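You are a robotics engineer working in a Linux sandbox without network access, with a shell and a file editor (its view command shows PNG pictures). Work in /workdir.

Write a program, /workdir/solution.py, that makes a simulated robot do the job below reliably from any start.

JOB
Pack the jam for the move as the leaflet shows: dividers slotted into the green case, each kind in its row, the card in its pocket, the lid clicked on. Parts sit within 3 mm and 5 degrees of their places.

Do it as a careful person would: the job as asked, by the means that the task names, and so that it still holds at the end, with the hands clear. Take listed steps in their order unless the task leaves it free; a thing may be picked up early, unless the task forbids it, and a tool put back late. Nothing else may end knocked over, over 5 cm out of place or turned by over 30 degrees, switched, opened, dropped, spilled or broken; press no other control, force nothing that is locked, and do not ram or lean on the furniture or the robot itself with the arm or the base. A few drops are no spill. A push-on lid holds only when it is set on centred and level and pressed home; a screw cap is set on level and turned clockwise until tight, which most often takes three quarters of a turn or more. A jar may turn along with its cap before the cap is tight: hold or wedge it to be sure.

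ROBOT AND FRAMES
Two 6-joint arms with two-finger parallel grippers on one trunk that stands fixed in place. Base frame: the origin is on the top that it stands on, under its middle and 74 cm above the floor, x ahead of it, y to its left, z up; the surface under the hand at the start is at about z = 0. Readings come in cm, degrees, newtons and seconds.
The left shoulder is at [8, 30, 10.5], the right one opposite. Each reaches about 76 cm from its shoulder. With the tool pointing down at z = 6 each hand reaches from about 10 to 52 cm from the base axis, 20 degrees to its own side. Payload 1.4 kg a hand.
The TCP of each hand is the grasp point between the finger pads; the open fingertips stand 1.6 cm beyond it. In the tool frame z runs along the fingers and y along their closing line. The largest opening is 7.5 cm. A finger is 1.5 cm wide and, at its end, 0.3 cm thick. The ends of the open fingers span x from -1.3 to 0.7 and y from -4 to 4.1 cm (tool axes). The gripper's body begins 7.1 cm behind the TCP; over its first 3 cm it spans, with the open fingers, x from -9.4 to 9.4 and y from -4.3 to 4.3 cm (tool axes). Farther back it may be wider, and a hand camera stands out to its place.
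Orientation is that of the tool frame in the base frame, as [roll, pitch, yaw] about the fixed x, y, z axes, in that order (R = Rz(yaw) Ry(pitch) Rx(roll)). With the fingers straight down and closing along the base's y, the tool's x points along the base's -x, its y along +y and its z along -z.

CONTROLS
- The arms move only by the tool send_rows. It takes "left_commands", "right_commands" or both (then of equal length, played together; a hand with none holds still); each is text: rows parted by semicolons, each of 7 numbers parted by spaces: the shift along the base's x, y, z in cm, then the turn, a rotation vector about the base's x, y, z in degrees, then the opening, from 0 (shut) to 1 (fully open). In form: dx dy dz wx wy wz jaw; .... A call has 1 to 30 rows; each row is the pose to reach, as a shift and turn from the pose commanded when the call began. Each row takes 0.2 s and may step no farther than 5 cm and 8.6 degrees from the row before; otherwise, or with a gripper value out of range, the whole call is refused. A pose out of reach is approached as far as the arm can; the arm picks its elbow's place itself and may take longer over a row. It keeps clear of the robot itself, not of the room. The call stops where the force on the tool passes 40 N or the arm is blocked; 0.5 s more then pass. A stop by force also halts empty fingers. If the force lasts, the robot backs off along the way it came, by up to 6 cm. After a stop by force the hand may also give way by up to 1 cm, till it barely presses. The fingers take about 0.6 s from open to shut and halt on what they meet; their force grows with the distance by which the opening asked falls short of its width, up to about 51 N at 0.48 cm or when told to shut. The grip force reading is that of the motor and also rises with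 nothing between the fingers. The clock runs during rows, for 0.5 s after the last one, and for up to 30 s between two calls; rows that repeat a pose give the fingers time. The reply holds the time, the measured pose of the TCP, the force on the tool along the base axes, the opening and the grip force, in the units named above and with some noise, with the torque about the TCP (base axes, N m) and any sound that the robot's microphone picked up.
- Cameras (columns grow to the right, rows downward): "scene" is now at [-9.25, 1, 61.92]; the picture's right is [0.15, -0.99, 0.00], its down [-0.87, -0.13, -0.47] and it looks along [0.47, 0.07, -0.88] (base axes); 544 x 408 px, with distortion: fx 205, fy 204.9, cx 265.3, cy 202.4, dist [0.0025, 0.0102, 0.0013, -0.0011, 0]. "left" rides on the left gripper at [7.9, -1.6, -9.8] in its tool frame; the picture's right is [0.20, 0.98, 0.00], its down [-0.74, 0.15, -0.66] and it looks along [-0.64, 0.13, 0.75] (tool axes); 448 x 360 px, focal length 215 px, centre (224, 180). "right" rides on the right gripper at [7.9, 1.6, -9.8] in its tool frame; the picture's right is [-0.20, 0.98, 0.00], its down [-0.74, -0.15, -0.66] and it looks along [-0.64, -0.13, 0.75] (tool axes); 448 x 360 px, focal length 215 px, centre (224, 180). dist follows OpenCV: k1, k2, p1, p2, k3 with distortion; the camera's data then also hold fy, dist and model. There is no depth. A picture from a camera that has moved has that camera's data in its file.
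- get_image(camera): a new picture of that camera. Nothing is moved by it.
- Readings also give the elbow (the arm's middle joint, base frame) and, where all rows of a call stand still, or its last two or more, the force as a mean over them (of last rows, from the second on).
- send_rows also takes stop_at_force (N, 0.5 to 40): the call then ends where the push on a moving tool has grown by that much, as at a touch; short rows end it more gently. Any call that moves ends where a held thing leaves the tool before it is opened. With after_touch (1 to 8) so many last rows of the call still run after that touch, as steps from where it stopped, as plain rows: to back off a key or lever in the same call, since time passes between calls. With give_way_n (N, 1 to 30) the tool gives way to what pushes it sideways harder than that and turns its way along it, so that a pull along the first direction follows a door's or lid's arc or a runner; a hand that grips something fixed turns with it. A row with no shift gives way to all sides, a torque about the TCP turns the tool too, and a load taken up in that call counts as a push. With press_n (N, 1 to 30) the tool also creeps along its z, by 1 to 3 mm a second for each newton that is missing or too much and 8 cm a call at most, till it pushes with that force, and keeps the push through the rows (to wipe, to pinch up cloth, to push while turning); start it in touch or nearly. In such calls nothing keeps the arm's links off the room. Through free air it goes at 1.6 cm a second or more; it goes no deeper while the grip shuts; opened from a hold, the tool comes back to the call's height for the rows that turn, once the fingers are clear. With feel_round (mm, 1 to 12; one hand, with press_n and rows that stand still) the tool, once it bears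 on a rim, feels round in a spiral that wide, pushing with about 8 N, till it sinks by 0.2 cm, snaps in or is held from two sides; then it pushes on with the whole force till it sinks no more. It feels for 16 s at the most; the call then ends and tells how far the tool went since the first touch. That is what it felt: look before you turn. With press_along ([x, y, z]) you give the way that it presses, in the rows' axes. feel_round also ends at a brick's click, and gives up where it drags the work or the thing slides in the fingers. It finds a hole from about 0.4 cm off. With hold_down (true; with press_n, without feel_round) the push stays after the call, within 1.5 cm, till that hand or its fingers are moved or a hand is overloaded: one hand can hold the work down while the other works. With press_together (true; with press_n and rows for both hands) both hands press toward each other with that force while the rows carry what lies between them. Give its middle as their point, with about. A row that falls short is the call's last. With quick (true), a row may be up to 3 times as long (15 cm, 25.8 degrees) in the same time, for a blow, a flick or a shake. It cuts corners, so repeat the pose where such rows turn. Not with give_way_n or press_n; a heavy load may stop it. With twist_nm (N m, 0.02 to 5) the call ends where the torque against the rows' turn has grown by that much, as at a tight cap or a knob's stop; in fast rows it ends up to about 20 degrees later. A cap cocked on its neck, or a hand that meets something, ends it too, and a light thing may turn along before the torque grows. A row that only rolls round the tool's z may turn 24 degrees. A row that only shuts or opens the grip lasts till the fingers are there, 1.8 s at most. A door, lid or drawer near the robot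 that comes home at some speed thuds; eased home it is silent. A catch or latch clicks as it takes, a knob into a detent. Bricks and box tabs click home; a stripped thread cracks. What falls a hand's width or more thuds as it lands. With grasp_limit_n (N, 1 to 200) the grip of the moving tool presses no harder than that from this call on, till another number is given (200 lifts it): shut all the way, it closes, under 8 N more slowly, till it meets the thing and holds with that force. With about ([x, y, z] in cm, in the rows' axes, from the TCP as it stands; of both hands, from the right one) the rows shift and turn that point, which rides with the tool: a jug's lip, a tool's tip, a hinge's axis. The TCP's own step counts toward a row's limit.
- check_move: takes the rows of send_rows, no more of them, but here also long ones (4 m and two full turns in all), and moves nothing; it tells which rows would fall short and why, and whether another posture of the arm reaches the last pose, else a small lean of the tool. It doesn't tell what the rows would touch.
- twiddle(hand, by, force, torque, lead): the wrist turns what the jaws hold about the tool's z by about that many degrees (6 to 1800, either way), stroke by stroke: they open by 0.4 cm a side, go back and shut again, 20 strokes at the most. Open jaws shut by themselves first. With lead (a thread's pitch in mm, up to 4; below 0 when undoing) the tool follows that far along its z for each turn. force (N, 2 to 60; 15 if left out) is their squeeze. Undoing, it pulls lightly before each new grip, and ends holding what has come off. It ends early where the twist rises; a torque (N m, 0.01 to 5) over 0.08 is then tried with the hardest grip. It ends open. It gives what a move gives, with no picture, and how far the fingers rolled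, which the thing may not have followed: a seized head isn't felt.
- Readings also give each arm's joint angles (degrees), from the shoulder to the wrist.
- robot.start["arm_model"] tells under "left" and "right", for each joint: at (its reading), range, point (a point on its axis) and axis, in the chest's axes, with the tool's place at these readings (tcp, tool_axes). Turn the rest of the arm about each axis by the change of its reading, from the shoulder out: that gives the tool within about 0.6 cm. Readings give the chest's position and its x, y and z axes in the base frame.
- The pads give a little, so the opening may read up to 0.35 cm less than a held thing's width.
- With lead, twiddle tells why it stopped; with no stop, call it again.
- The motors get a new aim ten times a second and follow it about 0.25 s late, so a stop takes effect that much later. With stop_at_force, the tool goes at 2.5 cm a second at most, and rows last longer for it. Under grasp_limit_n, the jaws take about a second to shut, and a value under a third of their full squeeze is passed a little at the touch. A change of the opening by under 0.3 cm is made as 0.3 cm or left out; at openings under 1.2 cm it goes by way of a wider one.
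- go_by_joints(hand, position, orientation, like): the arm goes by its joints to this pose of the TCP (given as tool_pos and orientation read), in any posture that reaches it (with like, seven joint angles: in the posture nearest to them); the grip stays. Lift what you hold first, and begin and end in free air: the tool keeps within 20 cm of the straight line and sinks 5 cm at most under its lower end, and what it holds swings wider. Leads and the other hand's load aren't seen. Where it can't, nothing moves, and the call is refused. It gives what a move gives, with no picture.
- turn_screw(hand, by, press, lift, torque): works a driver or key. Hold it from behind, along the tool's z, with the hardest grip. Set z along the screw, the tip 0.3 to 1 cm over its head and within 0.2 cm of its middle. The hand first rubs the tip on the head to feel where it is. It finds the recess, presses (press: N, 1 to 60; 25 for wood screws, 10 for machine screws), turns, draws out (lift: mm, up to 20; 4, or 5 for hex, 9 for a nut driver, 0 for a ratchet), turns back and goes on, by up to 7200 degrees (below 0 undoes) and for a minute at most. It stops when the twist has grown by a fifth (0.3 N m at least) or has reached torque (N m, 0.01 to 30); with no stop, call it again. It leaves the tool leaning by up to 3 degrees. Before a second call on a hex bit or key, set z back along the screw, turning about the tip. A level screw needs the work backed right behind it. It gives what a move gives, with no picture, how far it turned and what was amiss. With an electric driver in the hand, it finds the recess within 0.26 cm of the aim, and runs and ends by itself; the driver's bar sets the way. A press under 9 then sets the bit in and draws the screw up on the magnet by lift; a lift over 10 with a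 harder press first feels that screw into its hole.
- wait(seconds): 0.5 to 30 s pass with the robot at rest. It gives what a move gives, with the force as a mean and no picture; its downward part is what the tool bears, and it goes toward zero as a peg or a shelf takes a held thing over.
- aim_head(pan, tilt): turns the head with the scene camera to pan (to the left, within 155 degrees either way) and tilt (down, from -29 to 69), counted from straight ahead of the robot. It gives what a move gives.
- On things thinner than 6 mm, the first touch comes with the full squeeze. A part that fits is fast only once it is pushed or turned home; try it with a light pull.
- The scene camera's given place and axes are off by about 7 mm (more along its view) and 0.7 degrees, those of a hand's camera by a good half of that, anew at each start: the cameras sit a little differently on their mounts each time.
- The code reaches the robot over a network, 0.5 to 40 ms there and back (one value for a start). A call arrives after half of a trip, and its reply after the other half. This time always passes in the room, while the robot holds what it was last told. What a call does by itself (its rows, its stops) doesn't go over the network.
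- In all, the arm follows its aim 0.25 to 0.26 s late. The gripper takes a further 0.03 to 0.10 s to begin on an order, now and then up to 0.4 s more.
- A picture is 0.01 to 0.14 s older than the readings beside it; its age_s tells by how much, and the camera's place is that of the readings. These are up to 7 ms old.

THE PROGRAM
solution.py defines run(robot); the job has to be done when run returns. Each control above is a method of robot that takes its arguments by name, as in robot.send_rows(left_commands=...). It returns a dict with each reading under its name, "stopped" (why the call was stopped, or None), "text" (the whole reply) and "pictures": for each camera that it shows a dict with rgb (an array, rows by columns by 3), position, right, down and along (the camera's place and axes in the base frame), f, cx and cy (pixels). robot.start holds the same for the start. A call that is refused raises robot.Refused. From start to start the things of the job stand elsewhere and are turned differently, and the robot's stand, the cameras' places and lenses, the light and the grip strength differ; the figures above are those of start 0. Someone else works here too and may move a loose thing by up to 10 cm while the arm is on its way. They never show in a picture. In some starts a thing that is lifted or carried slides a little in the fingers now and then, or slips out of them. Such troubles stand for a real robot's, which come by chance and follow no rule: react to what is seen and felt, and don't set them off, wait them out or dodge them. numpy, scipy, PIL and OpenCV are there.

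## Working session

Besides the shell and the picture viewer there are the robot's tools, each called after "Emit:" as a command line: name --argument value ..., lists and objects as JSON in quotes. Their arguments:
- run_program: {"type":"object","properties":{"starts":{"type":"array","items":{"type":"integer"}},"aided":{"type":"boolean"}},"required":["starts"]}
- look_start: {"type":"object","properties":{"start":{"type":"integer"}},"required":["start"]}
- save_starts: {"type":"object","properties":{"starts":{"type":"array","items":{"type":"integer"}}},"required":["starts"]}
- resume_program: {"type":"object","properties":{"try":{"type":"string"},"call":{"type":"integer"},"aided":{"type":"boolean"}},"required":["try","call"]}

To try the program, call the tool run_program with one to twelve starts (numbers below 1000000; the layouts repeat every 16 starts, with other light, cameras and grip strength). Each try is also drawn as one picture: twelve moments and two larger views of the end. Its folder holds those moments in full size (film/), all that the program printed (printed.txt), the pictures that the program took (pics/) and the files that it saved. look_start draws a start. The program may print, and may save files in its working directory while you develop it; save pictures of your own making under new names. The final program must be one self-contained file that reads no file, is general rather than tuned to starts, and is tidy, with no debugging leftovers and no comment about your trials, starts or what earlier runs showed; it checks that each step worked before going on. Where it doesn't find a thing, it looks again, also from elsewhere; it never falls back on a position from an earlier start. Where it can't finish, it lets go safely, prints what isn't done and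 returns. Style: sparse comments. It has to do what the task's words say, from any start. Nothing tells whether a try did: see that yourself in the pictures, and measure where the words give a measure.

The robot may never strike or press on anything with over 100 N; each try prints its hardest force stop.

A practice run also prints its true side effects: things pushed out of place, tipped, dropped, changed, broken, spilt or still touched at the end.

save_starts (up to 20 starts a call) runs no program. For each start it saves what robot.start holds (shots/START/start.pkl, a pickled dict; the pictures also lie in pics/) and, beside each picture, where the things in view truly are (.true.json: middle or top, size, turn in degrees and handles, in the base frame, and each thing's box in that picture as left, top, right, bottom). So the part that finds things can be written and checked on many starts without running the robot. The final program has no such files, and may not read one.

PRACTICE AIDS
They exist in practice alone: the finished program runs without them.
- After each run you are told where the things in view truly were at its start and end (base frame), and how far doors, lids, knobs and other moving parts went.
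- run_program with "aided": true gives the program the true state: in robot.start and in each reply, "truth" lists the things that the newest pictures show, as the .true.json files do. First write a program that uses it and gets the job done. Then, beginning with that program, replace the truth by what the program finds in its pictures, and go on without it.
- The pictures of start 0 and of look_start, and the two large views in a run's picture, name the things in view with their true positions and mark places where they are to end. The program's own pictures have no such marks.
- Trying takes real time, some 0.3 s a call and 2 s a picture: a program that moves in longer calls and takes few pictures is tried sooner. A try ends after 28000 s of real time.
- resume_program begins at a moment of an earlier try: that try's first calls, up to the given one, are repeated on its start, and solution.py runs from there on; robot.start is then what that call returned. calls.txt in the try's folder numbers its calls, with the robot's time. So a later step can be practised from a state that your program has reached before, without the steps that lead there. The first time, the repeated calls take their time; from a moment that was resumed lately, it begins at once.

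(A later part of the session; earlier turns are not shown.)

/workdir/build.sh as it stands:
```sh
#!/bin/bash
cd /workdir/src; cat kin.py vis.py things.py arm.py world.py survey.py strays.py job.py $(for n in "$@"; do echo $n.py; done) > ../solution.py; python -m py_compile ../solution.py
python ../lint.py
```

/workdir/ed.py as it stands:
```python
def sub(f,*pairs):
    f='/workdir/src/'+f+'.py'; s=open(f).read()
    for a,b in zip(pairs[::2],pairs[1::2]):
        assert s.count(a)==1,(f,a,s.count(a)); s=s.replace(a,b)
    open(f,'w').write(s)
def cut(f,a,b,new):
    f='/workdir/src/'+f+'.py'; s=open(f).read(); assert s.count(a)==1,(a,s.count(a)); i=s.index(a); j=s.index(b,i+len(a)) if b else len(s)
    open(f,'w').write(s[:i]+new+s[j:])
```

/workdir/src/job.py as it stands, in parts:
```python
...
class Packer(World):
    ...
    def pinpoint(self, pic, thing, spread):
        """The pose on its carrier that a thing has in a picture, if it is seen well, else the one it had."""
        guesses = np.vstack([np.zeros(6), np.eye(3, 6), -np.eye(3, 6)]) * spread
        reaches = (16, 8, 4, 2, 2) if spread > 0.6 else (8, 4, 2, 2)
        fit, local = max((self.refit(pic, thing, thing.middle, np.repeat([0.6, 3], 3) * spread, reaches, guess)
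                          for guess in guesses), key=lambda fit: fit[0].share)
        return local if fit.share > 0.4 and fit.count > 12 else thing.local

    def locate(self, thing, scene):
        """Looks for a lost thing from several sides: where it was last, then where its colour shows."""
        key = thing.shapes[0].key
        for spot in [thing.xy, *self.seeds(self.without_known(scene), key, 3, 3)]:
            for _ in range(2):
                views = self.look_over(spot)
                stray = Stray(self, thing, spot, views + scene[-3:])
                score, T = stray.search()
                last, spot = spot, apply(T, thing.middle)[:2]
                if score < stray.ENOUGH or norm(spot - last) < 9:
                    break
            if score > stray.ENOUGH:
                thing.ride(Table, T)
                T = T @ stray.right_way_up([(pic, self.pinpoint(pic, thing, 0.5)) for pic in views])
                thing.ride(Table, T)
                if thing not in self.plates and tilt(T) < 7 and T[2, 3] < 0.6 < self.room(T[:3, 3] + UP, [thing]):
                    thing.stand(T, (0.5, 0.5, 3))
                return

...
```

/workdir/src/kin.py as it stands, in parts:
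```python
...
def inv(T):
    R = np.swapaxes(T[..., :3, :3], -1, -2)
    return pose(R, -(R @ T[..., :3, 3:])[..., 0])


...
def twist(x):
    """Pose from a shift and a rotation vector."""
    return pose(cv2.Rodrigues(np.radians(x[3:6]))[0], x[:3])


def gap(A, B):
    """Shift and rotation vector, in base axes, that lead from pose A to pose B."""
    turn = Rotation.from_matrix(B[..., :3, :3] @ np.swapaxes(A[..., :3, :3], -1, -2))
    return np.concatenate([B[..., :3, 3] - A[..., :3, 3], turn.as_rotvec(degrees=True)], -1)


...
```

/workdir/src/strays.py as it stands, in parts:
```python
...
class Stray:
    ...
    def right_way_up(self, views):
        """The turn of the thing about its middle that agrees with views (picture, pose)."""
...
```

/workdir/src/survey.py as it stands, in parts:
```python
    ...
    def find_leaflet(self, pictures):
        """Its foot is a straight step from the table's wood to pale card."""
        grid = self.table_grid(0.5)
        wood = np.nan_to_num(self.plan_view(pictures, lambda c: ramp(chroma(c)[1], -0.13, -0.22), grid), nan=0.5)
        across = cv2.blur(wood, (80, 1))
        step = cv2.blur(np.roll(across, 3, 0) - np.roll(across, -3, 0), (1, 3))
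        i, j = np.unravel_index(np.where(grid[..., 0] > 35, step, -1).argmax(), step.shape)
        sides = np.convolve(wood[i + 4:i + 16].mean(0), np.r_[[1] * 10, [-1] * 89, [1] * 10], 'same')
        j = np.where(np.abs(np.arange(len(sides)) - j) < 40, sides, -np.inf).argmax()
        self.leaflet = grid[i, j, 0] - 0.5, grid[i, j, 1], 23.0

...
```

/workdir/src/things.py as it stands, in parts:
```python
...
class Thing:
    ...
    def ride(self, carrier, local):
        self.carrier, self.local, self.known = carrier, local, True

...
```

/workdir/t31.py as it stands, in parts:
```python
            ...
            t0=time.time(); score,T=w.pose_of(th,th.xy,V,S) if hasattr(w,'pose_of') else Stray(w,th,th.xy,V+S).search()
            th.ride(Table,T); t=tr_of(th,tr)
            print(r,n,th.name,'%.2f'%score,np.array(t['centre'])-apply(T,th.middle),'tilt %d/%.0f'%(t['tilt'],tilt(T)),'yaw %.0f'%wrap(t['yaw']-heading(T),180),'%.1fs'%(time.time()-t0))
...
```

View /workdir/v/a.png

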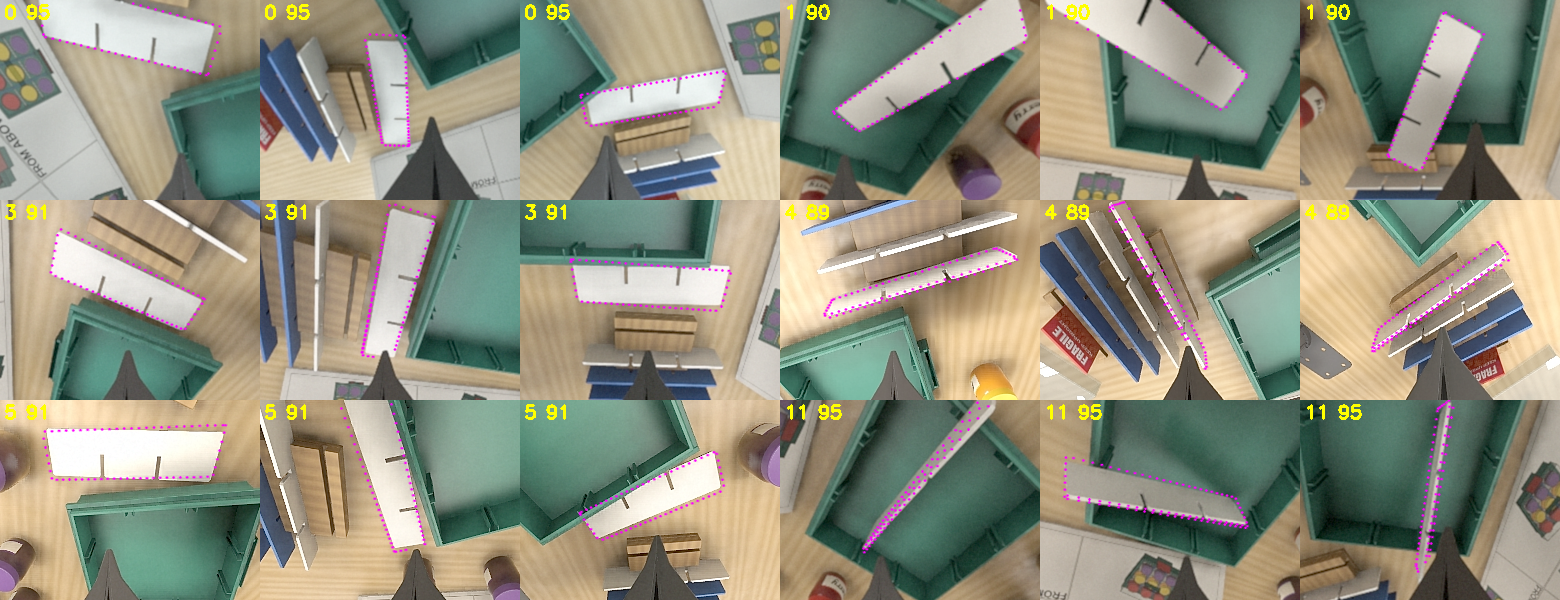

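```bash
cd /workdir; python - <<'E'
from ed import *
sub('survey',"np.where(grid[..., 0] > 35, step, -1)","np.where(np.abs(grid[..., 0] - 48) < 13, step, -1)")
cut('job',"            if score > stray.ENOUGH:\n","                if thing not in self.plates and tilt","""            if score > stray.ENOUGH:
                thing.ride(Table, T)
                poses = np.array([self.pinpoint(pic, thing, 0.7) for pic in views] + [T])
                step = np.median(gap(np.eye(4), inv(T) @ poses), 0)
                T = T @ twist(step) @ stray.right_way_up(zip(views, poses))
                thing.ride(Table, T)
""")
E
cat >> t31.py <<'E'
E
sed -i 's|            th.ride(Table,T); t=tr_of(th,tr)|            th.ride(Table,T); PP=np.array([w.pinpoint(p,th,.7) for p in V]+[T]); ST=gap(np.eye(4),inv(T)@PP); T=T@twist(np.median(ST,0))@Stray.right_way_up(type("S",(),dict(thing=th,TELLTALES=Stray.TELLTALES)),zip(V,PP)); th.ride(Table,T); t=tr_of(th,tr); print("spread",ST[:-1].std(0),end=" ")|' t31.py; python t31.py 021_start{0,1,3,4,5,11}; cat t17.py | head -20; ./build.sh dbg ex6 ex10 ex11; grep -h "CKPT" runs/021_start{0,1,3,4,5,11}/debug.txt | tr '\n' ' '
```

```text
spread [0.13 0.07 0.13 1.29 0.33 0.55] 021_start0 95 white divider 0.61 [0.01 0.35 0.13] tilt 90/90 yaw 1 3.0s
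spread [0.12 0.08 0.04 0.58 0.36 0.66] 021_start1 90 white divider 0.90 [ 1.32  0.15 -0.02] tilt 99/102 yaw 0 3.1s
spread [0.1  0.08 0.12 1.98 0.41 0.43] 021_start3 91 white divider 0.58 [-0.39  1.48  0.24] tilt 90/89 yaw 1 2.9s
spread [0.17 0.02 0.16 0.43 0.13 0.14] 021_start4 89 white divider 0.49 [ 1.03  0.34 -0.05] tilt 0/0 yaw 0 3.3s
spread [0.17 0.17 0.1  1.25 0.8  0.67] 021_start5 91 white divider 0.82 [-1.88 -0.54  0.18] tilt 90/90 yaw -2 2.9s
spread [0.18 0.06 0.14 0.31 1.39 0.26] 021_start11 95 white divider 0.77 [-0.16 -0.5   0.02] tilt 19/17 yaw -2 3.3s
# survey on the logged six pictures
from dev import *
import time
from multiprocessing import Pool
g=load('kin','vis','things','arm','world','survey','strays','job','dbg'); globals().update(g)
hook(World,'seek',lambda r,w,p,t: t in w.jars and print('seek',t.name,'%.2f'%r,t.known,end=' '))
for r in sys.argv[1:]:
    L=[l for l in logs(r) if l['tag']=='scene']; LOG[:]=L[:6]
    w=mkworld(g,L[5]); P=[mkpic(g,l) for l in L[:6]]; w.find_leaflet(P[:3]); a=w.leaflet; head=w.calibrate_head(P[3:])
    for p in P: p.T=p.T@head
    t0=time.time(); w.find_leaflet(P[3:]); w.survey(P); print(r,'leaf',a[0],a[1],w.leaflet[0],w.leaflet[1],'case y %.0f'%w.case.xy[1],end=' '); report(0,w,P)
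ATTR? w sum 288
 CKPT 60  CKPT 76     hook(Packer, 'bring', None, lambda w, *a: (save(w), print(' CKPT', w.robot.n)))  CKPT 58  CKPT 71     hook(Packer, 'bring', None, lambda w, *a: (save(w), print(' CKPT', w.robot.n)))  CKPT 60  CKPT 73     hook(Packer, 'bring', None, lambda w, *a: (save(w), print(' CKPT', w.robot.n)))  CKPT 58  CKPT 71     hook(Packer, 'bring', None, lambda w, *a: (save(w), print(' CKPT', w.robot.n)))  CKPT 59  CKPT 72     hook(Packer, 'bring', None, lambda w, *a: (save(w), print(' CKPT', w.robot.n)))  CKPT 59  CKPT 75     hook(Packer, 'bring', None, lambda w, *a: (save(w), print(' CKPT', w.robot.n))) 
```

Emit:
run_program --starts '[0,1,3,4,5,11]' --aided true

```text
start 0: the program ran to its end; ended at 267 s after 158 calls; force stops 0; side effects: none; picture: runs/022_start0/film.png
truly, at the start (base frame, cm): jam case middle [27.1, 15.1, 2.6], turned -90.0 degrees; white divider middle [36.7, -4.5, 3.0], turned 155.0 degrees; blue divider middle [34.2, -9.9, 3.0], turned 155.0 degrees; white divider middle [35.4, -7.2, 3.0], turned 155.0 degrees; blue divider middle [32.9, -12.7, 3.0], turned 155.0 degrees; fragile card middle [31.6, -15.4, 4.2], turned 155.0 degrees; cherry jam jar middle [24.1, 32.4, 3.4], turned -98.0 degrees; cherry jam jar middle [43.3, 37.4, 3.4], turned 53.0 degrees; peach jam jar middle [34.2, 34.0, 3.4], turned -115.0 degrees; peach jam jar middle [14.2, 47.1, 3.4], turned -55.0 degrees; peach jam jar middle [34.7, 46.8, 3.4], turned -75.0 degrees; fig jam jar middle [0.3, 18.0, 3.4], turned -115.0 degrees; fig jam jar middle [25.7, 54.9, 3.4], turned 25.0 degrees; fig jam jar middle [10.9, 9.5, 3.4], turned -38.0 degrees; clear lid middle [27.7, -33.6, 2.8], turned -169.0 degrees; slotted block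 middle [34.2, -9.9, 1.1], turned -115.0 degrees
truly, at the end (base frame, cm): jam case middle [27.1, 15.1, 2.6], turned -90.0 degrees; white divider middle [37.3, -0.7, 0.2], turned 155.0 degrees; blue divider middle [34.2, -9.9, 3.0], turned 155.0 degrees; white divider middle [35.4, -7.2, 3.0], turned 155.0 degrees; blue divider middle [32.9, -12.7, 3.0], turned 155.0 degrees; fragile card middle [31.6, -15.4, 4.2], turned 155.0 degrees; cherry jam jar middle [24.1, 32.4, 3.4], turned -98.0 degrees; cherry jam jar middle [23.8, 41.5, 3.4], turned 169.0 degrees; cherry jam jar middle [43.3, 37.4, 3.4], turned 53.0 degrees; peach jam jar middle [34.2, 34.0, 3.4], turned -115.0 degrees; peach jam jar middle [14.2, 47.1, 3.4], turned -55.0 degrees; peach jam jar middle [34.7, 46.8, 3.4], turned -75.0 degrees; fig jam jar middle [0.3, 18.0, 3.4], turned -115.0 degrees; fig jam jar middle [25.7, 54.9, 3.4], turned 25.0 degrees; fig jam jar middle [10.9, 9.5, 3.4], turned -38.0 degrees; clear lid middle [27.7, -33.6, 2.8], turned -169.0 degrees
drop from [35.08  6.35  9.58]
DROP 74 left white divider [35.12  6.29  0.  ] pad [34.54  7.31 12.87]
TROUBLE 74 the white divider FAKE fell
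LOCATED 93 white divider (array([37.3, -1.1,  0.1]), array([-0.,  1.,  0.]), False) | true [0.03 0.38 0.15] tilt 90/90
TROUBLE 93 no hand can get at the white divider
LOCATED 112 white divider (array([37.2, -1.2, -0.1]), array([-0.,  1.,  0.]), False) | true [0.12 0.47 0.3 ] tilt 90/90
TROUBLE 112 no hand can get at the white divider
LOCATED 131 white divider (array([37.1, -1.2, -0.1]), array([-0.1,  1. ,  0. ]), False) | true [0.18 0.47 0.34] tilt 90/90
TROUBLE 131 no hand can get at the white divider
LOCATED 150 white divider (array([37.2, -1.2, -0.2]), array([-0.,  1., -0.]), False) | true [0.14 0.46 0.4 ] tilt 90/90
GIVE UP no hand can get at the white divider
FINAL  w1731/90 b2299 w2280 b2539 f3365 cj952 cj1020 cj979 pj662 pj1374 pj735 fj2170 fj420 fj1091 c4890

END t=268/241

start 1: the program ran to its end; ended at 1013 s after 674 calls; force stops 0; side effects: none; picture: runs/022_start1/film.png
truly, at the start (base frame, cm): jam case middle [35.5, -16.2, 2.6], turned -90.0 degrees; white divider middle [28.3, -30.8, 3.0], turned -178.0 degrees; blue divider middle [28.5, -36.8, 3.0], turned -178.0 degrees; white divider middle [28.4, -33.8, 3.0], turned -178.0 degrees; blue divider middle [28.6, -39.8, 3.0], turned -178.0 degrees; fragile card middle [28.7, -42.8, 4.2], turned -178.0 degrees; cherry jam jar middle [38.1, -0.1, 3.4], turned -13.0 degrees; cherry jam jar middle [18.0, -21.1, 3.4], turned 46.0 degrees; cherry jam jar middle [29.0, 7.3, 3.4], turned 109.0 degrees; peach jam jar middle [43.3, 15.8, 3.4], turned -120.0 degrees; peach jam jar middle [21.5, 30.2, 3.4], turned -65.0 degrees; peach jam jar middle [8.3, 12.3, 3.4], turned -13.0 degrees; fig jam jar middle [46.0, 5.5, 3.4], turned -18.0 degrees; fig jam jar middle [58.1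, 12.4, 3.4], turned 179.0 degrees; fig jam jar middle [20.6, -13.1, 3.4], turned -95.0 degrees; clear lid middle [37.4, -62.9, 2.8], turned 140.0 degrees
truly, at the end (base frame, cm): jam case middle [35.5, -16.3, 2.6], turned -90.0 degrees; white divider middle [39.0, -16.3, 2.6], turned 90.0 degrees; blue divider middle [36.2, -19.3, 2.6], turned 180.0 degrees; white divider middle [33.1, -16.3, 2.6], turned -90.0 degrees; blue divider middle [36.0, -13.3, 2.6], turned 180.0 degrees; fragile card middle [25.8, -16.4, 3.8], turned -90.0 degrees; cherry jam jar middle [38.1, -0.1, 3.4], turned -13.0 degrees; cherry jam jar middle [18.0, -21.1, 3.4], turned 46.0 degrees; cherry jam jar middle [29.0, 7.3, 3.4], turned 109.0 degrees; peach jam jar middle [43.3, 15.8, 3.4], turned -120.0 degrees; peach jam jar middle [21.5, 30.2, 3.4], turned -65.0 degrees; peach jam jar middle [8.3, 12.3, 3.4], turned -13.0 degrees; fig jam jar middle [46.0, 5.5, 3.4], turned -18.0 degrees; fig jam jar middle [58.1, 12.4, 3.4], turned 179.0 degrees; fig jam jar middle [20.6, -13.1, 3.4], turned -95.0 degrees; clear lid middle [37.4, -62.9, 2.8], turned 140.0 degrees
5  0.   2.2] tilt 162
HANDOVER 272 1 [ 53. -24. 133. -28.  -4. -22.] t=437
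HANDOVER 290 0 [-76. -45. 133.   9.  -6.  58.] t=472
drop from [ 34.63 -19.05   5.71]
DROP 346 right blue divider [ 34.64 -19.05   0.  ] pad [ 33.44 -19.04   8.94]
TROUBLE 346 the blue divider FAKE fell
LOCATED 365 blue divider (array([ 35.3, -19.2,   3.3]), array([ 0.1, -0. ,  1. ]), False) | true [ 0.77 -0.03 -0.68] tilt 0/5
RESCUE right 0 [-1.3  0.   3.3] tilt 175
drop from [ 32.47 -32.41  10.53]
DROP 410 right blue divider [ 32.48 -32.4    0.  ] pad [ 31.25 -32.41  13.81]
TROUBLE 410 the blue divider FAKE fell
LOCATED 428 blue divider (array([ 29.2, -38.3,   4.4]), array([ 0., -0.,  1.]), False) | true [ 1.3   0.17 -0.01] tilt 0/1
RESCUE right 0 [-1.3  0.   3.3] tilt 179
drop from [ 29.2  -39.35  10.14]
DROP 472 right card [ 29.05 -39.3    0.  ] pad [ 30.89 -38.74  16.22]
TROUBLE 472 the card FAKE fell
LOCATED 490 card (array([ 27.1, -38.4,   2.4]), array([-0.1,  1. , -0. ]), False) | true [ 1.29  0.27 -0.05] tilt 90/92
RESCUE right 2 [0.  0.  2.4] tilt 167
TROUBLE 504 the card is not where it was
LOCATED 523 card (array([ 25.8, -34.6,   2.5]), array([-0.1,  1. , -0. ]), False) | true [ 1.58  0.09 -0.06] tilt 90/91
RESCUE right 2 [0.  0.  2.4] tilt 165
HANDOVER 536 1 [ 48. -33. 125.  18.  -3.  75.] t=869
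HANDOVER 554 1 [-60. -20. 137. -31.  -1.  45.] t=911
HANDOVER 571 0 [ 44. -36. 139.  -2.  -5.  88.] t=961
FINAL  w5 b11 w5 b11 f10 cj420 cj2403 cj1301 pj767 pj1462 pj2782 fj1591 fj2791 fj998 c4683

END t=1013/1219

start 3: the program ran to its end; ended at 252 s after 152 calls; force stops 0; side effects: none; picture: runs/022_start3/film.png
truly, at the start (base frame, cm): jam case middle [35.4, -3.4, 2.6], turned 89.0 degrees; white divider middle [39.4, -20.6, 3.0], turned 176.0 degrees; blue divider middle [39.1, -26.6, 3.0], turned 176.0 degrees; white divider middle [39.2, -23.6, 3.0], turned 176.0 degrees; blue divider middle [38.9, -29.6, 3.0], turned 176.0 degrees; fragile card middle [38.7, -32.6, 4.2], turned 176.0 degrees; cherry jam jar middle [25.6, 34.2, 3.4], turned 83.0 degrees; cherry jam jar middle [33.6, 11.9, 3.4], turned 15.0 degrees; cherry jam jar middle [38.1, 36.8, 3.4], turned -149.0 degrees; peach jam jar middle [28.5, 24.7, 3.4], turned 140.0 degrees; peach jam jar middle [54.7, 18.9, 3.4], turned -16.0 degrees; peach jam jar middle [51.0, 36.2, 3.4], turned -102.0 degrees; fig jam jar middle [43.4, 12.2, 3.4], turned 139.0 degrees; fig jam jar middle [17.4, -18.1, 3.4], turned 58.0 degrees; fig jam jar middle [5.8, 8.4, 3.4], turned 96.0 degrees; clear lid middle [34.4, -52.2, 2.8], turned 47.0 degrees
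truly, at the end (base frame, cm): jam case middle [35.4, -3.4, 2.6], turned 89.0 degrees; white divider middle [38.5, -15.5, 0.2], turned -178.0 degrees; blue divider middle [39.1, -26.6, 3.0], turned 176.0 degrees; white divider middle [39.2, -23.6, 3.0], turned 176.0 degrees; blue divider middle [38.9, -29.6, 3.0], turned 176.0 degrees; fragile card middle [38.7, -32.6, 4.2], turned 176.0 degrees; cherry jam jar middle [25.6, 34.2, 3.4], turned 83.0 degrees; cherry jam jar middle [33.6, 11.9, 3.4], turned 15.0 degrees; cherry jam jar middle [38.1, 36.8, 3.4], turned -149.0 degrees; peach jam jar middle [28.5, 24.7, 3.4], turned 140.0 degrees; peach jam jar middle [54.7, 18.9, 3.4], turned -16.0 degrees; peach jam jar middle [51.0, 36.2, 3.4], turned -102.0 degrees; fig jam jar middle [43.4, 12.2, 3.4], turned 139.0 degrees; fig jam jar middle [17.4, -18.1, 3.4], turned 58.0 degrees; fig jam jar middle [5.8, 8.4, 3.4], turned 96.0 degrees; clear lid middle [34.4, -52.2, 2.8], turned 47.0 degrees
drop from [ 38.62 -17.42  10.09]
DROP 73 right white divider [ 38.62 -17.42   0.  ] pad [ 37.41 -17.83  13.26]
TROUBLE 73 the white divider FAKE fell
LOCATED 91 white divider (array([ 38.8, -16.9,   0.1]), array([ 0.1, -1. , -0. ]), False) | true [-0.33  1.38  0.09] tilt 90/91
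TROUBLE 91 no hand can get at the white divider
LOCATED 109 white divider (array([ 38.8, -16.9,   0.2]), array([-0.1,  1. , -0. ]), False) | true [-0.26  1.36  0.03] tilt 90/92
TROUBLE 109 no hand can get at the white divider
LOCATED 127 white divider (array([ 38.8, -16.8,   0.1]), array([-0.1,  1. , -0. ]), False) | true [-0.3   1.33  0.1 ] tilt 90/91
TROUBLE 127 no hand can get at the white divider
LOCATED 145 white divider (array([ 38.7, -16.8,   0.3]), array([-0.1,  1. , -0. ]), False) | true [-0.19  1.32 -0.05] tilt 90/92
GIVE UP no hand can get at the white divider
FINAL  w1232/90 b2073 w2022 b2363 f2973 cj446 cj507 cj857 pj697 pj1954 pj1558 fj315 fj2320 fj3511 c4901

END t=252/223

start 4: the program ran to its end; ended at 664 s after 480 calls; force stops 0; side effects: none; picture: runs/022_start4/film.png
truly, at the start (base frame, cm): jam case middle [36.6, -21.4, 2.6], turned -82.0 degrees; white divider middle [27.6, -35.6, 3.0], turned -178.0 degrees; blue divider middle [27.8, -41.6, 3.0], turned -178.0 degrees; white divider middle [27.7, -38.6, 3.0], turned -178.0 degrees; blue divider middle [27.9, -44.6, 3.0], turned -178.0 degrees; cherry jam jar middle [16.0, 2.6, 3.4], turned 96.0 degrees; cherry jam jar middle [24.9, -2.3, 3.4], turned -9.0 degrees; cherry jam jar middle [46.3, -5.6, 3.4], turned -121.0 degrees; peach jam jar middle [9.3, 11.7, 3.4], turned 85.0 degrees; peach jam jar middle [18.5, -17.7, 3.4], turned 131.0 degrees; peach jam jar middle [35.2, -4.4, 3.4], turned 62.0 degrees; fig jam jar middle [41.2, 10.9, 3.4], turned -87.0 degrees; fig jam jar middle [54.5, 15.2, 3.4], turned -18.0 degrees; fig jam jar middle [28.1, 5.3, 3.4], turned 110.0 degrees; clear lid middle [31.8, -65.1, 2.8], turned -72.0 degrees; slotted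 block middle [27.8, -41.6, 1.1], turned -88.0 degrees
truly, at the end (base frame, cm): jam case middle [36.6, -21.5, 2.6], turned -82.0 degrees; white divider middle [40.1, -21.0, 2.6], turned -82.0 degrees; blue divider middle [37.5, -24.4, 2.6], turned -172.0 degrees; white divider middle [34.3, -21.8, 2.6], turned -82.0 degrees; blue divider middle [36.8, -18.4, 2.6], turned -172.0 degrees; fragile card middle [26.9, -22.7, 3.8], turned -82.0 degrees; cherry jam jar middle [16.0, 2.6, 3.4], turned 96.0 degrees; cherry jam jar middle [24.9, -2.3, 3.4], turned -9.0 degrees; cherry jam jar middle [46.3, -5.6, 3.4], turned -121.0 degrees; peach jam jar middle [9.3, 11.7, 3.4], turned 85.0 degrees; peach jam jar middle [18.5, -17.7, 3.4], turned 131.0 degrees; peach jam jar middle [35.2, -4.4, 3.4], turned 62.0 degrees; fig jam jar middle [41.2, 10.9, 3.4], turned -87.0 degrees; fig jam jar middle [54.5, 15.2, 3.4], turned -18.0 degrees; fig jam jar middle [28.1, 5.3, 3.4], turned 110.0 degrees; clear lid middle [31.8, -65.1, 2.8], turned -72.0 degrees
 true [ 0.9   0.36 -0.02] tilt 0/0
RESCUE right 0 [-1.3  0.   3.3] tilt 180
drop from [ 27.47 -38.12  10.08]
DROP 133 right white divider [ 27.48 -38.11   0.  ] pad [ 26.21 -38.33  13.3 ]
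TROUBLE 133 the white divider FAKE fell
LOCATED 163 white divider (array([ 26.8, -39.3,   3.6]), array([ 0., -0.,  1.]), False) | true [ 0.86  0.75 -0.6 ] tilt 0/2
RESCUE right 0 [-1.3  0.   3.3] tilt 178
drop from [ 36.72 -24.72   5.76]
DROP 216 right blue divider [ 36.73 -24.72   0.  ] pad [ 35.54 -24.87   9.06]
TROUBLE 216 the blue divider FAKE fell
LOCATED 235 blue divider (array([ 36.6, -24.5,   2.5]), array([-0. ,  0.1,  1. ]), False) | true [0.96 0.24 0.11] tilt 0/3
RESCUE right 0 [-1.3  0.   3.3] tilt 177
drop from [ 35.94 -18.84   7.86]
DROP 278 right blue divider [ 35.94 -18.84   0.  ] pad [ 34.73 -18.98  11.16]
TROUBLE 278 the blue divider FAKE fell
LOCATED 297 blue divider (array([ 37.3, -20.3,   4.9]), array([ 0., -1., -0.]), False) | true [0.83 0.29 0.21] tilt 90/91
RESCUE right 2 [5.5 0.  2.2] tilt 148
HANDOVER 310 1 [ 51. -36. 122.  16.  -5.  -7.] t=410
HANDOVER 328 0 [ -35.    5.   87.   57.   12. -101.] t=445
drop from [ 26.47 -48.05   8.09]
DROP 392 right card [ 26.49 -48.07   0.  ] pad [ 28.51 -48.04  14.09]
TROUBLE 392 the card FAKE fell
LOCATED 410 card (array([ 25.7, -48. ,   4.3]), array([0., 0., 1.]), False) | true [ 1.25  0.48 -0.1 ] tilt 1/0
RESCUE right 0 [2. 0. 6.] tilt 180
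FINAL  w2 b12 w4 b10 f18 cj2371 cj1570 cj593 pj2305 pj1800 pj80 fj1450 fj2818 fj192 c4423

END t=664/716

start 5: the program ran to its end; ended at 715 s after 471 calls; force stops 0; side effects: none; picture: runs/022_start5/film.png
truly, at the start (base frame, cm): jam case middle [24.5, -16.1, 2.6], turned -72.0 degrees; white divider middle [31.9, -34.1, 3.0], turned 170.0 degrees; blue divider middle [30.9, -40.0, 3.0], turned 170.0 degrees; white divider middle [31.4, -37.0, 3.0], turned 170.0 degrees; blue divider middle [30.4, -42.9, 3.0], turned 170.0 degrees; cherry jam jar middle [38.6, 30.6, 3.4], turned 168.0 degrees; cherry jam jar middle [35.4, 9.0, 3.4], turned 51.0 degrees; cherry jam jar middle [48.1, 17.7, 3.4], turned -122.0 degrees; peach jam jar middle [9.0, 11.8, 3.4], turned 18.0 degrees; peach jam jar middle [32.9, 1.1, 3.4], turned -75.0 degrees; peach jam jar middle [34.3, 21.9, 3.4], turned 45.0 degrees; fig jam jar middle [44.4, -1.5, 3.4], turned 108.0 degrees; fig jam jar middle [44.7, -24.3, 3.4], turned 134.0 degrees; fig jam jar middle [44.8, -11.4, 3.4], turned 54.0 degrees; clear lid middle [34.8, -63.2, 2.8], turned 178.0 degrees; slotted block middle [30.9, -40.0, 1.1], turned -100.0 degrees
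truly, at the end (base frame, cm): jam case middle [24.5, -16.1, 2.6], turned -72.0 degrees; white divider middle [27.8, -15.0, 2.6], turned -72.0 degrees; blue divider middle [25.8, -18.7, 2.6], turned -163.0 degrees; white divider middle [22.2, -16.8, 2.6], turned 108.0 degrees; blue divider middle [24.2, -13.1, 2.6], turned -163.0 degrees; fragile card middle [19.5, -31.1, 0.2], turned -81.0 degrees; cherry jam jar middle [38.6, 30.6, 3.4], turned 168.0 degrees; cherry jam jar middle [35.4, 9.0, 3.4], turned 51.0 degrees; cherry jam jar middle [48.1, 17.7, 3.4], turned -122.0 degrees; peach jam jar middle [9.0, 11.8, 3.4], turned 18.0 degrees; peach jam jar middle [32.9, 1.1, 3.4], turned -75.0 degrees; peach jam jar middle [34.3, 21.9, 3.4], turned 45.0 degrees; fig jam jar middle [44.4, -1.5, 3.4], turned 108.0 degrees; fig jam jar middle [44.7, -24.3, 3.4], turned 134.0 degrees; fig jam jar middle [44.8, -11.4, 3.4], turned 54.0 degrees; clear lid middle [34.8, -63.2, 2.8], turned 178.0 degrees
l
LOCATED 251 blue divider (array([ 27.5, -18.5,   2.3]), array([0. , 0.1, 1. ]), False) | true [-1.58 -0.22  0.3 ] tilt 0/4
RESCUE right 0 [-1.3  0.   3.3] tilt 176
SLID 265 blue divider [-0.42 -0.03 -0.   -0.03  0.24 -0.06]
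drop from [ 25.75 -12.92   9.25]
DROP 297 right blue divider [ 25.73 -12.93   0.  ] pad [ 24.45 -13.37  12.54]
TROUBLE 297 the blue divider FAKE fell
LOCATED 315 blue divider (array([ 28.3, -18.3,   5.1]), array([-0.,  1., -0.]), False) | true [-1.87 -0.32  0.16] tilt 90/91
RESCUE right 2 [5.5 0.  2.2] tilt 162
HANDOVER 328 1 [ 54. -11. 120. -14.  -7. -12.] t=479
HANDOVER 347 0 [-37. -24. 108.  46.  -2. -96.] t=527
drop from [ 25.12 -22.09  11.62]
DROP 399 right card [ 24.31 -22.35   0.  ] pad [ 24.3  -20.75  17.67]
TROUBLE 399 the card FAKE fell
LOCATED 416 card (array([ 21.7, -30.8,   0. ]), array([0.1, 1. , 0. ]), False) | true [-2.19 -0.25  0.19] tilt 90/89
TROUBLE 416 no hand can get at the card
LOCATED 432 card (array([ 21.7, -30.6,  -0.5]), array([ 0.1,  1. , -0. ]), False) | true [-2.2  -0.45  0.68] tilt 90/91
TROUBLE 432 no hand can get at the card
LOCATED 448 card (array([ 21.7, -30.7,  -0.4]), array([0.1, 1. , 0. ]), False) | true [-2.2  -0.44  0.61] tilt 90/89
TROUBLE 448 no hand can get at the card
LOCATED 464 card (array([ 21.7, -30.6,  -0.3]), array([0., 1., 0.]), False) | true [-2.2  -0.45  0.45] tilt 90/90
GIVE UP no hand can get at the card
FINAL  w8 b18 w7 b4 f1322/90 cj2138 cj1196 cj2642 pj697 pj1286 pj2059 fj2880 fj2209 fj2612 c4848

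END t=715/744

start 11: the program ran to its end; ended at 871 s after 576 calls; force stops 0; side effects: none; picture: runs/022_start11/film.png
truly, at the start (base frame, cm): jam case middle [33.3, -6.6, 2.6], turned -89.0 degrees; white divider middle [23.4, -24.2, 3.0], turned -151.0 degrees; blue divider middle [26.3, -29.4, 3.0], turned -151.0 degrees; white divider middle [24.8, -26.8, 3.0], turned -151.0 degrees; blue divider middle [27.7, -32.0, 3.0], turned -151.0 degrees; fragile card middle [29.2, -34.6, 4.2], turned -151.0 degrees; cherry jam jar middle [36.4, 12.1, 3.4], turned -40.0 degrees; cherry jam jar middle [14.9, 24.0, 3.4], turned -59.0 degrees; cherry jam jar middle [20.2, 11.1, 3.4], turned -88.0 degrees; peach jam jar middle [60.4, 21.9, 3.4], turned 152.0 degrees; peach jam jar middle [42.1, 37.3, 3.4], turned -63.0 degrees; peach jam jar middle [13.1, 14.8, 3.4], turned 89.0 degrees; fig jam jar middle [46.5, 18.2, 3.4], turned 43.0 degrees; fig jam jar middle [15.6, -12.4, 3.4], turned -104.0 degrees; fig jam jar middle [10.1, -3.3, 3.4], turned 77.0 degrees; clear lid middle [41.5, -52.1, 2.8], turned -19.0 degrees
truly, at the end (base frame, cm): jam case middle [33.0, -6.5, 2.6], turned -90.0 degrees; white divider middle [36.5, -6.5, 2.6], turned -90.0 degrees; blue divider middle [26.3, -29.6, 3.0], turned -151.0 degrees; white divider middle [16.3, -1.5, 2.2], turned -121.0 degrees; blue divider middle [27.7, -32.0, 3.0], turned -151.0 degrees; fragile card middle [29.2, -34.6, 4.2], turned -151.0 degrees; cherry jam jar middle [36.4, 12.1, 3.4], turned -40.0 degrees; cherry jam jar middle [14.9, 24.0, 3.4], turned -59.0 degrees; cherry jam jar middle [20.2, 11.1, 3.4], turned -88.0 degrees; peach jam jar middle [60.4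, 21.9, 3.4], turned 152.0 degrees; peach jam jar middle [42.1, 37.3, 3.4], turned -63.0 degrees; peach jam jar middle [13.1, 14.8, 3.4], turned 89.0 degrees; fig jam jar middle [46.5, 18.2, 3.4], turned 43.0 degrees; fig jam jar middle [15.6, -12.4, 3.4], turned -104.0 degrees; fig jam jar middle [10.1, -3.3, 3.4], turned 77.0 degrees; clear lid middle [41.5, -52.1, 2.8], turned -19.0 degrees
drop from [36.97 -5.93  5.9 ]
DROP 75 right white divider [36.97 -5.93  0.  ] pad [37.03 -7.29  9.21]
TROUBLE 75 the white divider FAKE fell
LOCATED 95 white divider (array([36.9, -7.2,  5.1]), array([-0.3,  0. ,  1. ]), False) | true [ 0.01 -0.66  0.04] tilt 18/17
RESCUE left 0 [-1.3  0.   3.3] tilt 163
HANDOVER 113 2 [-51. -16. 106.  29.   0.  12.] t=156
HANDOVER 130 0 [ 50. -37. 123.  17.   2.  29.] t=194
SLID 150 white divider [-0.73  0.02 -1.4   0.06  1.64 -0.  ]
drop from [ 30.56 -15.12  11.12]
DROP 187 right white divider [ 30.56 -15.12   0.  ] pad [ 30.1  -16.37  14.42]
TROUBLE 187 the white divider FAKE fell
LOCATED 206 white divider (array([ 30.4, -22.5,   1.9]), array([-0.2,  1. , -0. ]), False) | true [-0.18 -0.51  0.09] tilt 91/90
RESCUE right 2 [-5.5  0.   2.2] tilt 147
HANDOVER 221 1 [ 60. -14. 138. -49.  -2.   5.] t=341
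HANDOVER 238 0 [-67. -50. 127.  29.   9.  63.] t=377
SLID 257 white divider [ 2.99  0.    0.81  0.03  0.76 -0.03]
TROUBLE 325 the white divider does not go in
TROUBLE 392 the white divider does not go in
TROUBLE 482 the white divider does not go in
GIVE UP the white divider does not go in
FINAL  w5 b2144/7 w1520 b2331 f2872 cj325 cj2462 cj1930 pj2683 pj887 pj2063 fj1884 fj1211 fj1781 c4649

END t=871/1103
```

```bash
cd /workdir && ls && wc -l src/*.py
```

```text
__pycache__
build.sh
crop.py
debug.txt
dev.py
e1.py
e2.py
ed.py
jar.py
lint.py
mont.py
old
pics
replay.py
runs
shots
show.py
solution.py
src
start0
t1.py
t10.py
t11.py
t12.py
t13.py
t14.py
t15.py
t16.py
t17.py
t18.py
t19.py
t2.py
t20.py
t21.py
t22.py
t23.py
t24.py
t25.py
t26.py
t27.py
t28.py
t29.py
t3.py
t30.py
t31.py
t4.py
t5.py
t6.py
t7.py
t8.py
t9.py
v
   286 src/arm.py
   123 src/dbg.py
    31 src/ex10.py
     1 src/ex11.py
    43 src/ex3.py
    30 src/ex4.py
     8 src/ex5.py
    15 src/ex6.py
    19 src/ex7.py
    15 src/ex8.py
    23 src/ex9.py
   680 src/job.py
   140 src/kin.py
   124 src/strays.py
   191 src/survey.py
   126 src/things.py
   295 src/vis.py
   162 src/world.py
  2312 total
```

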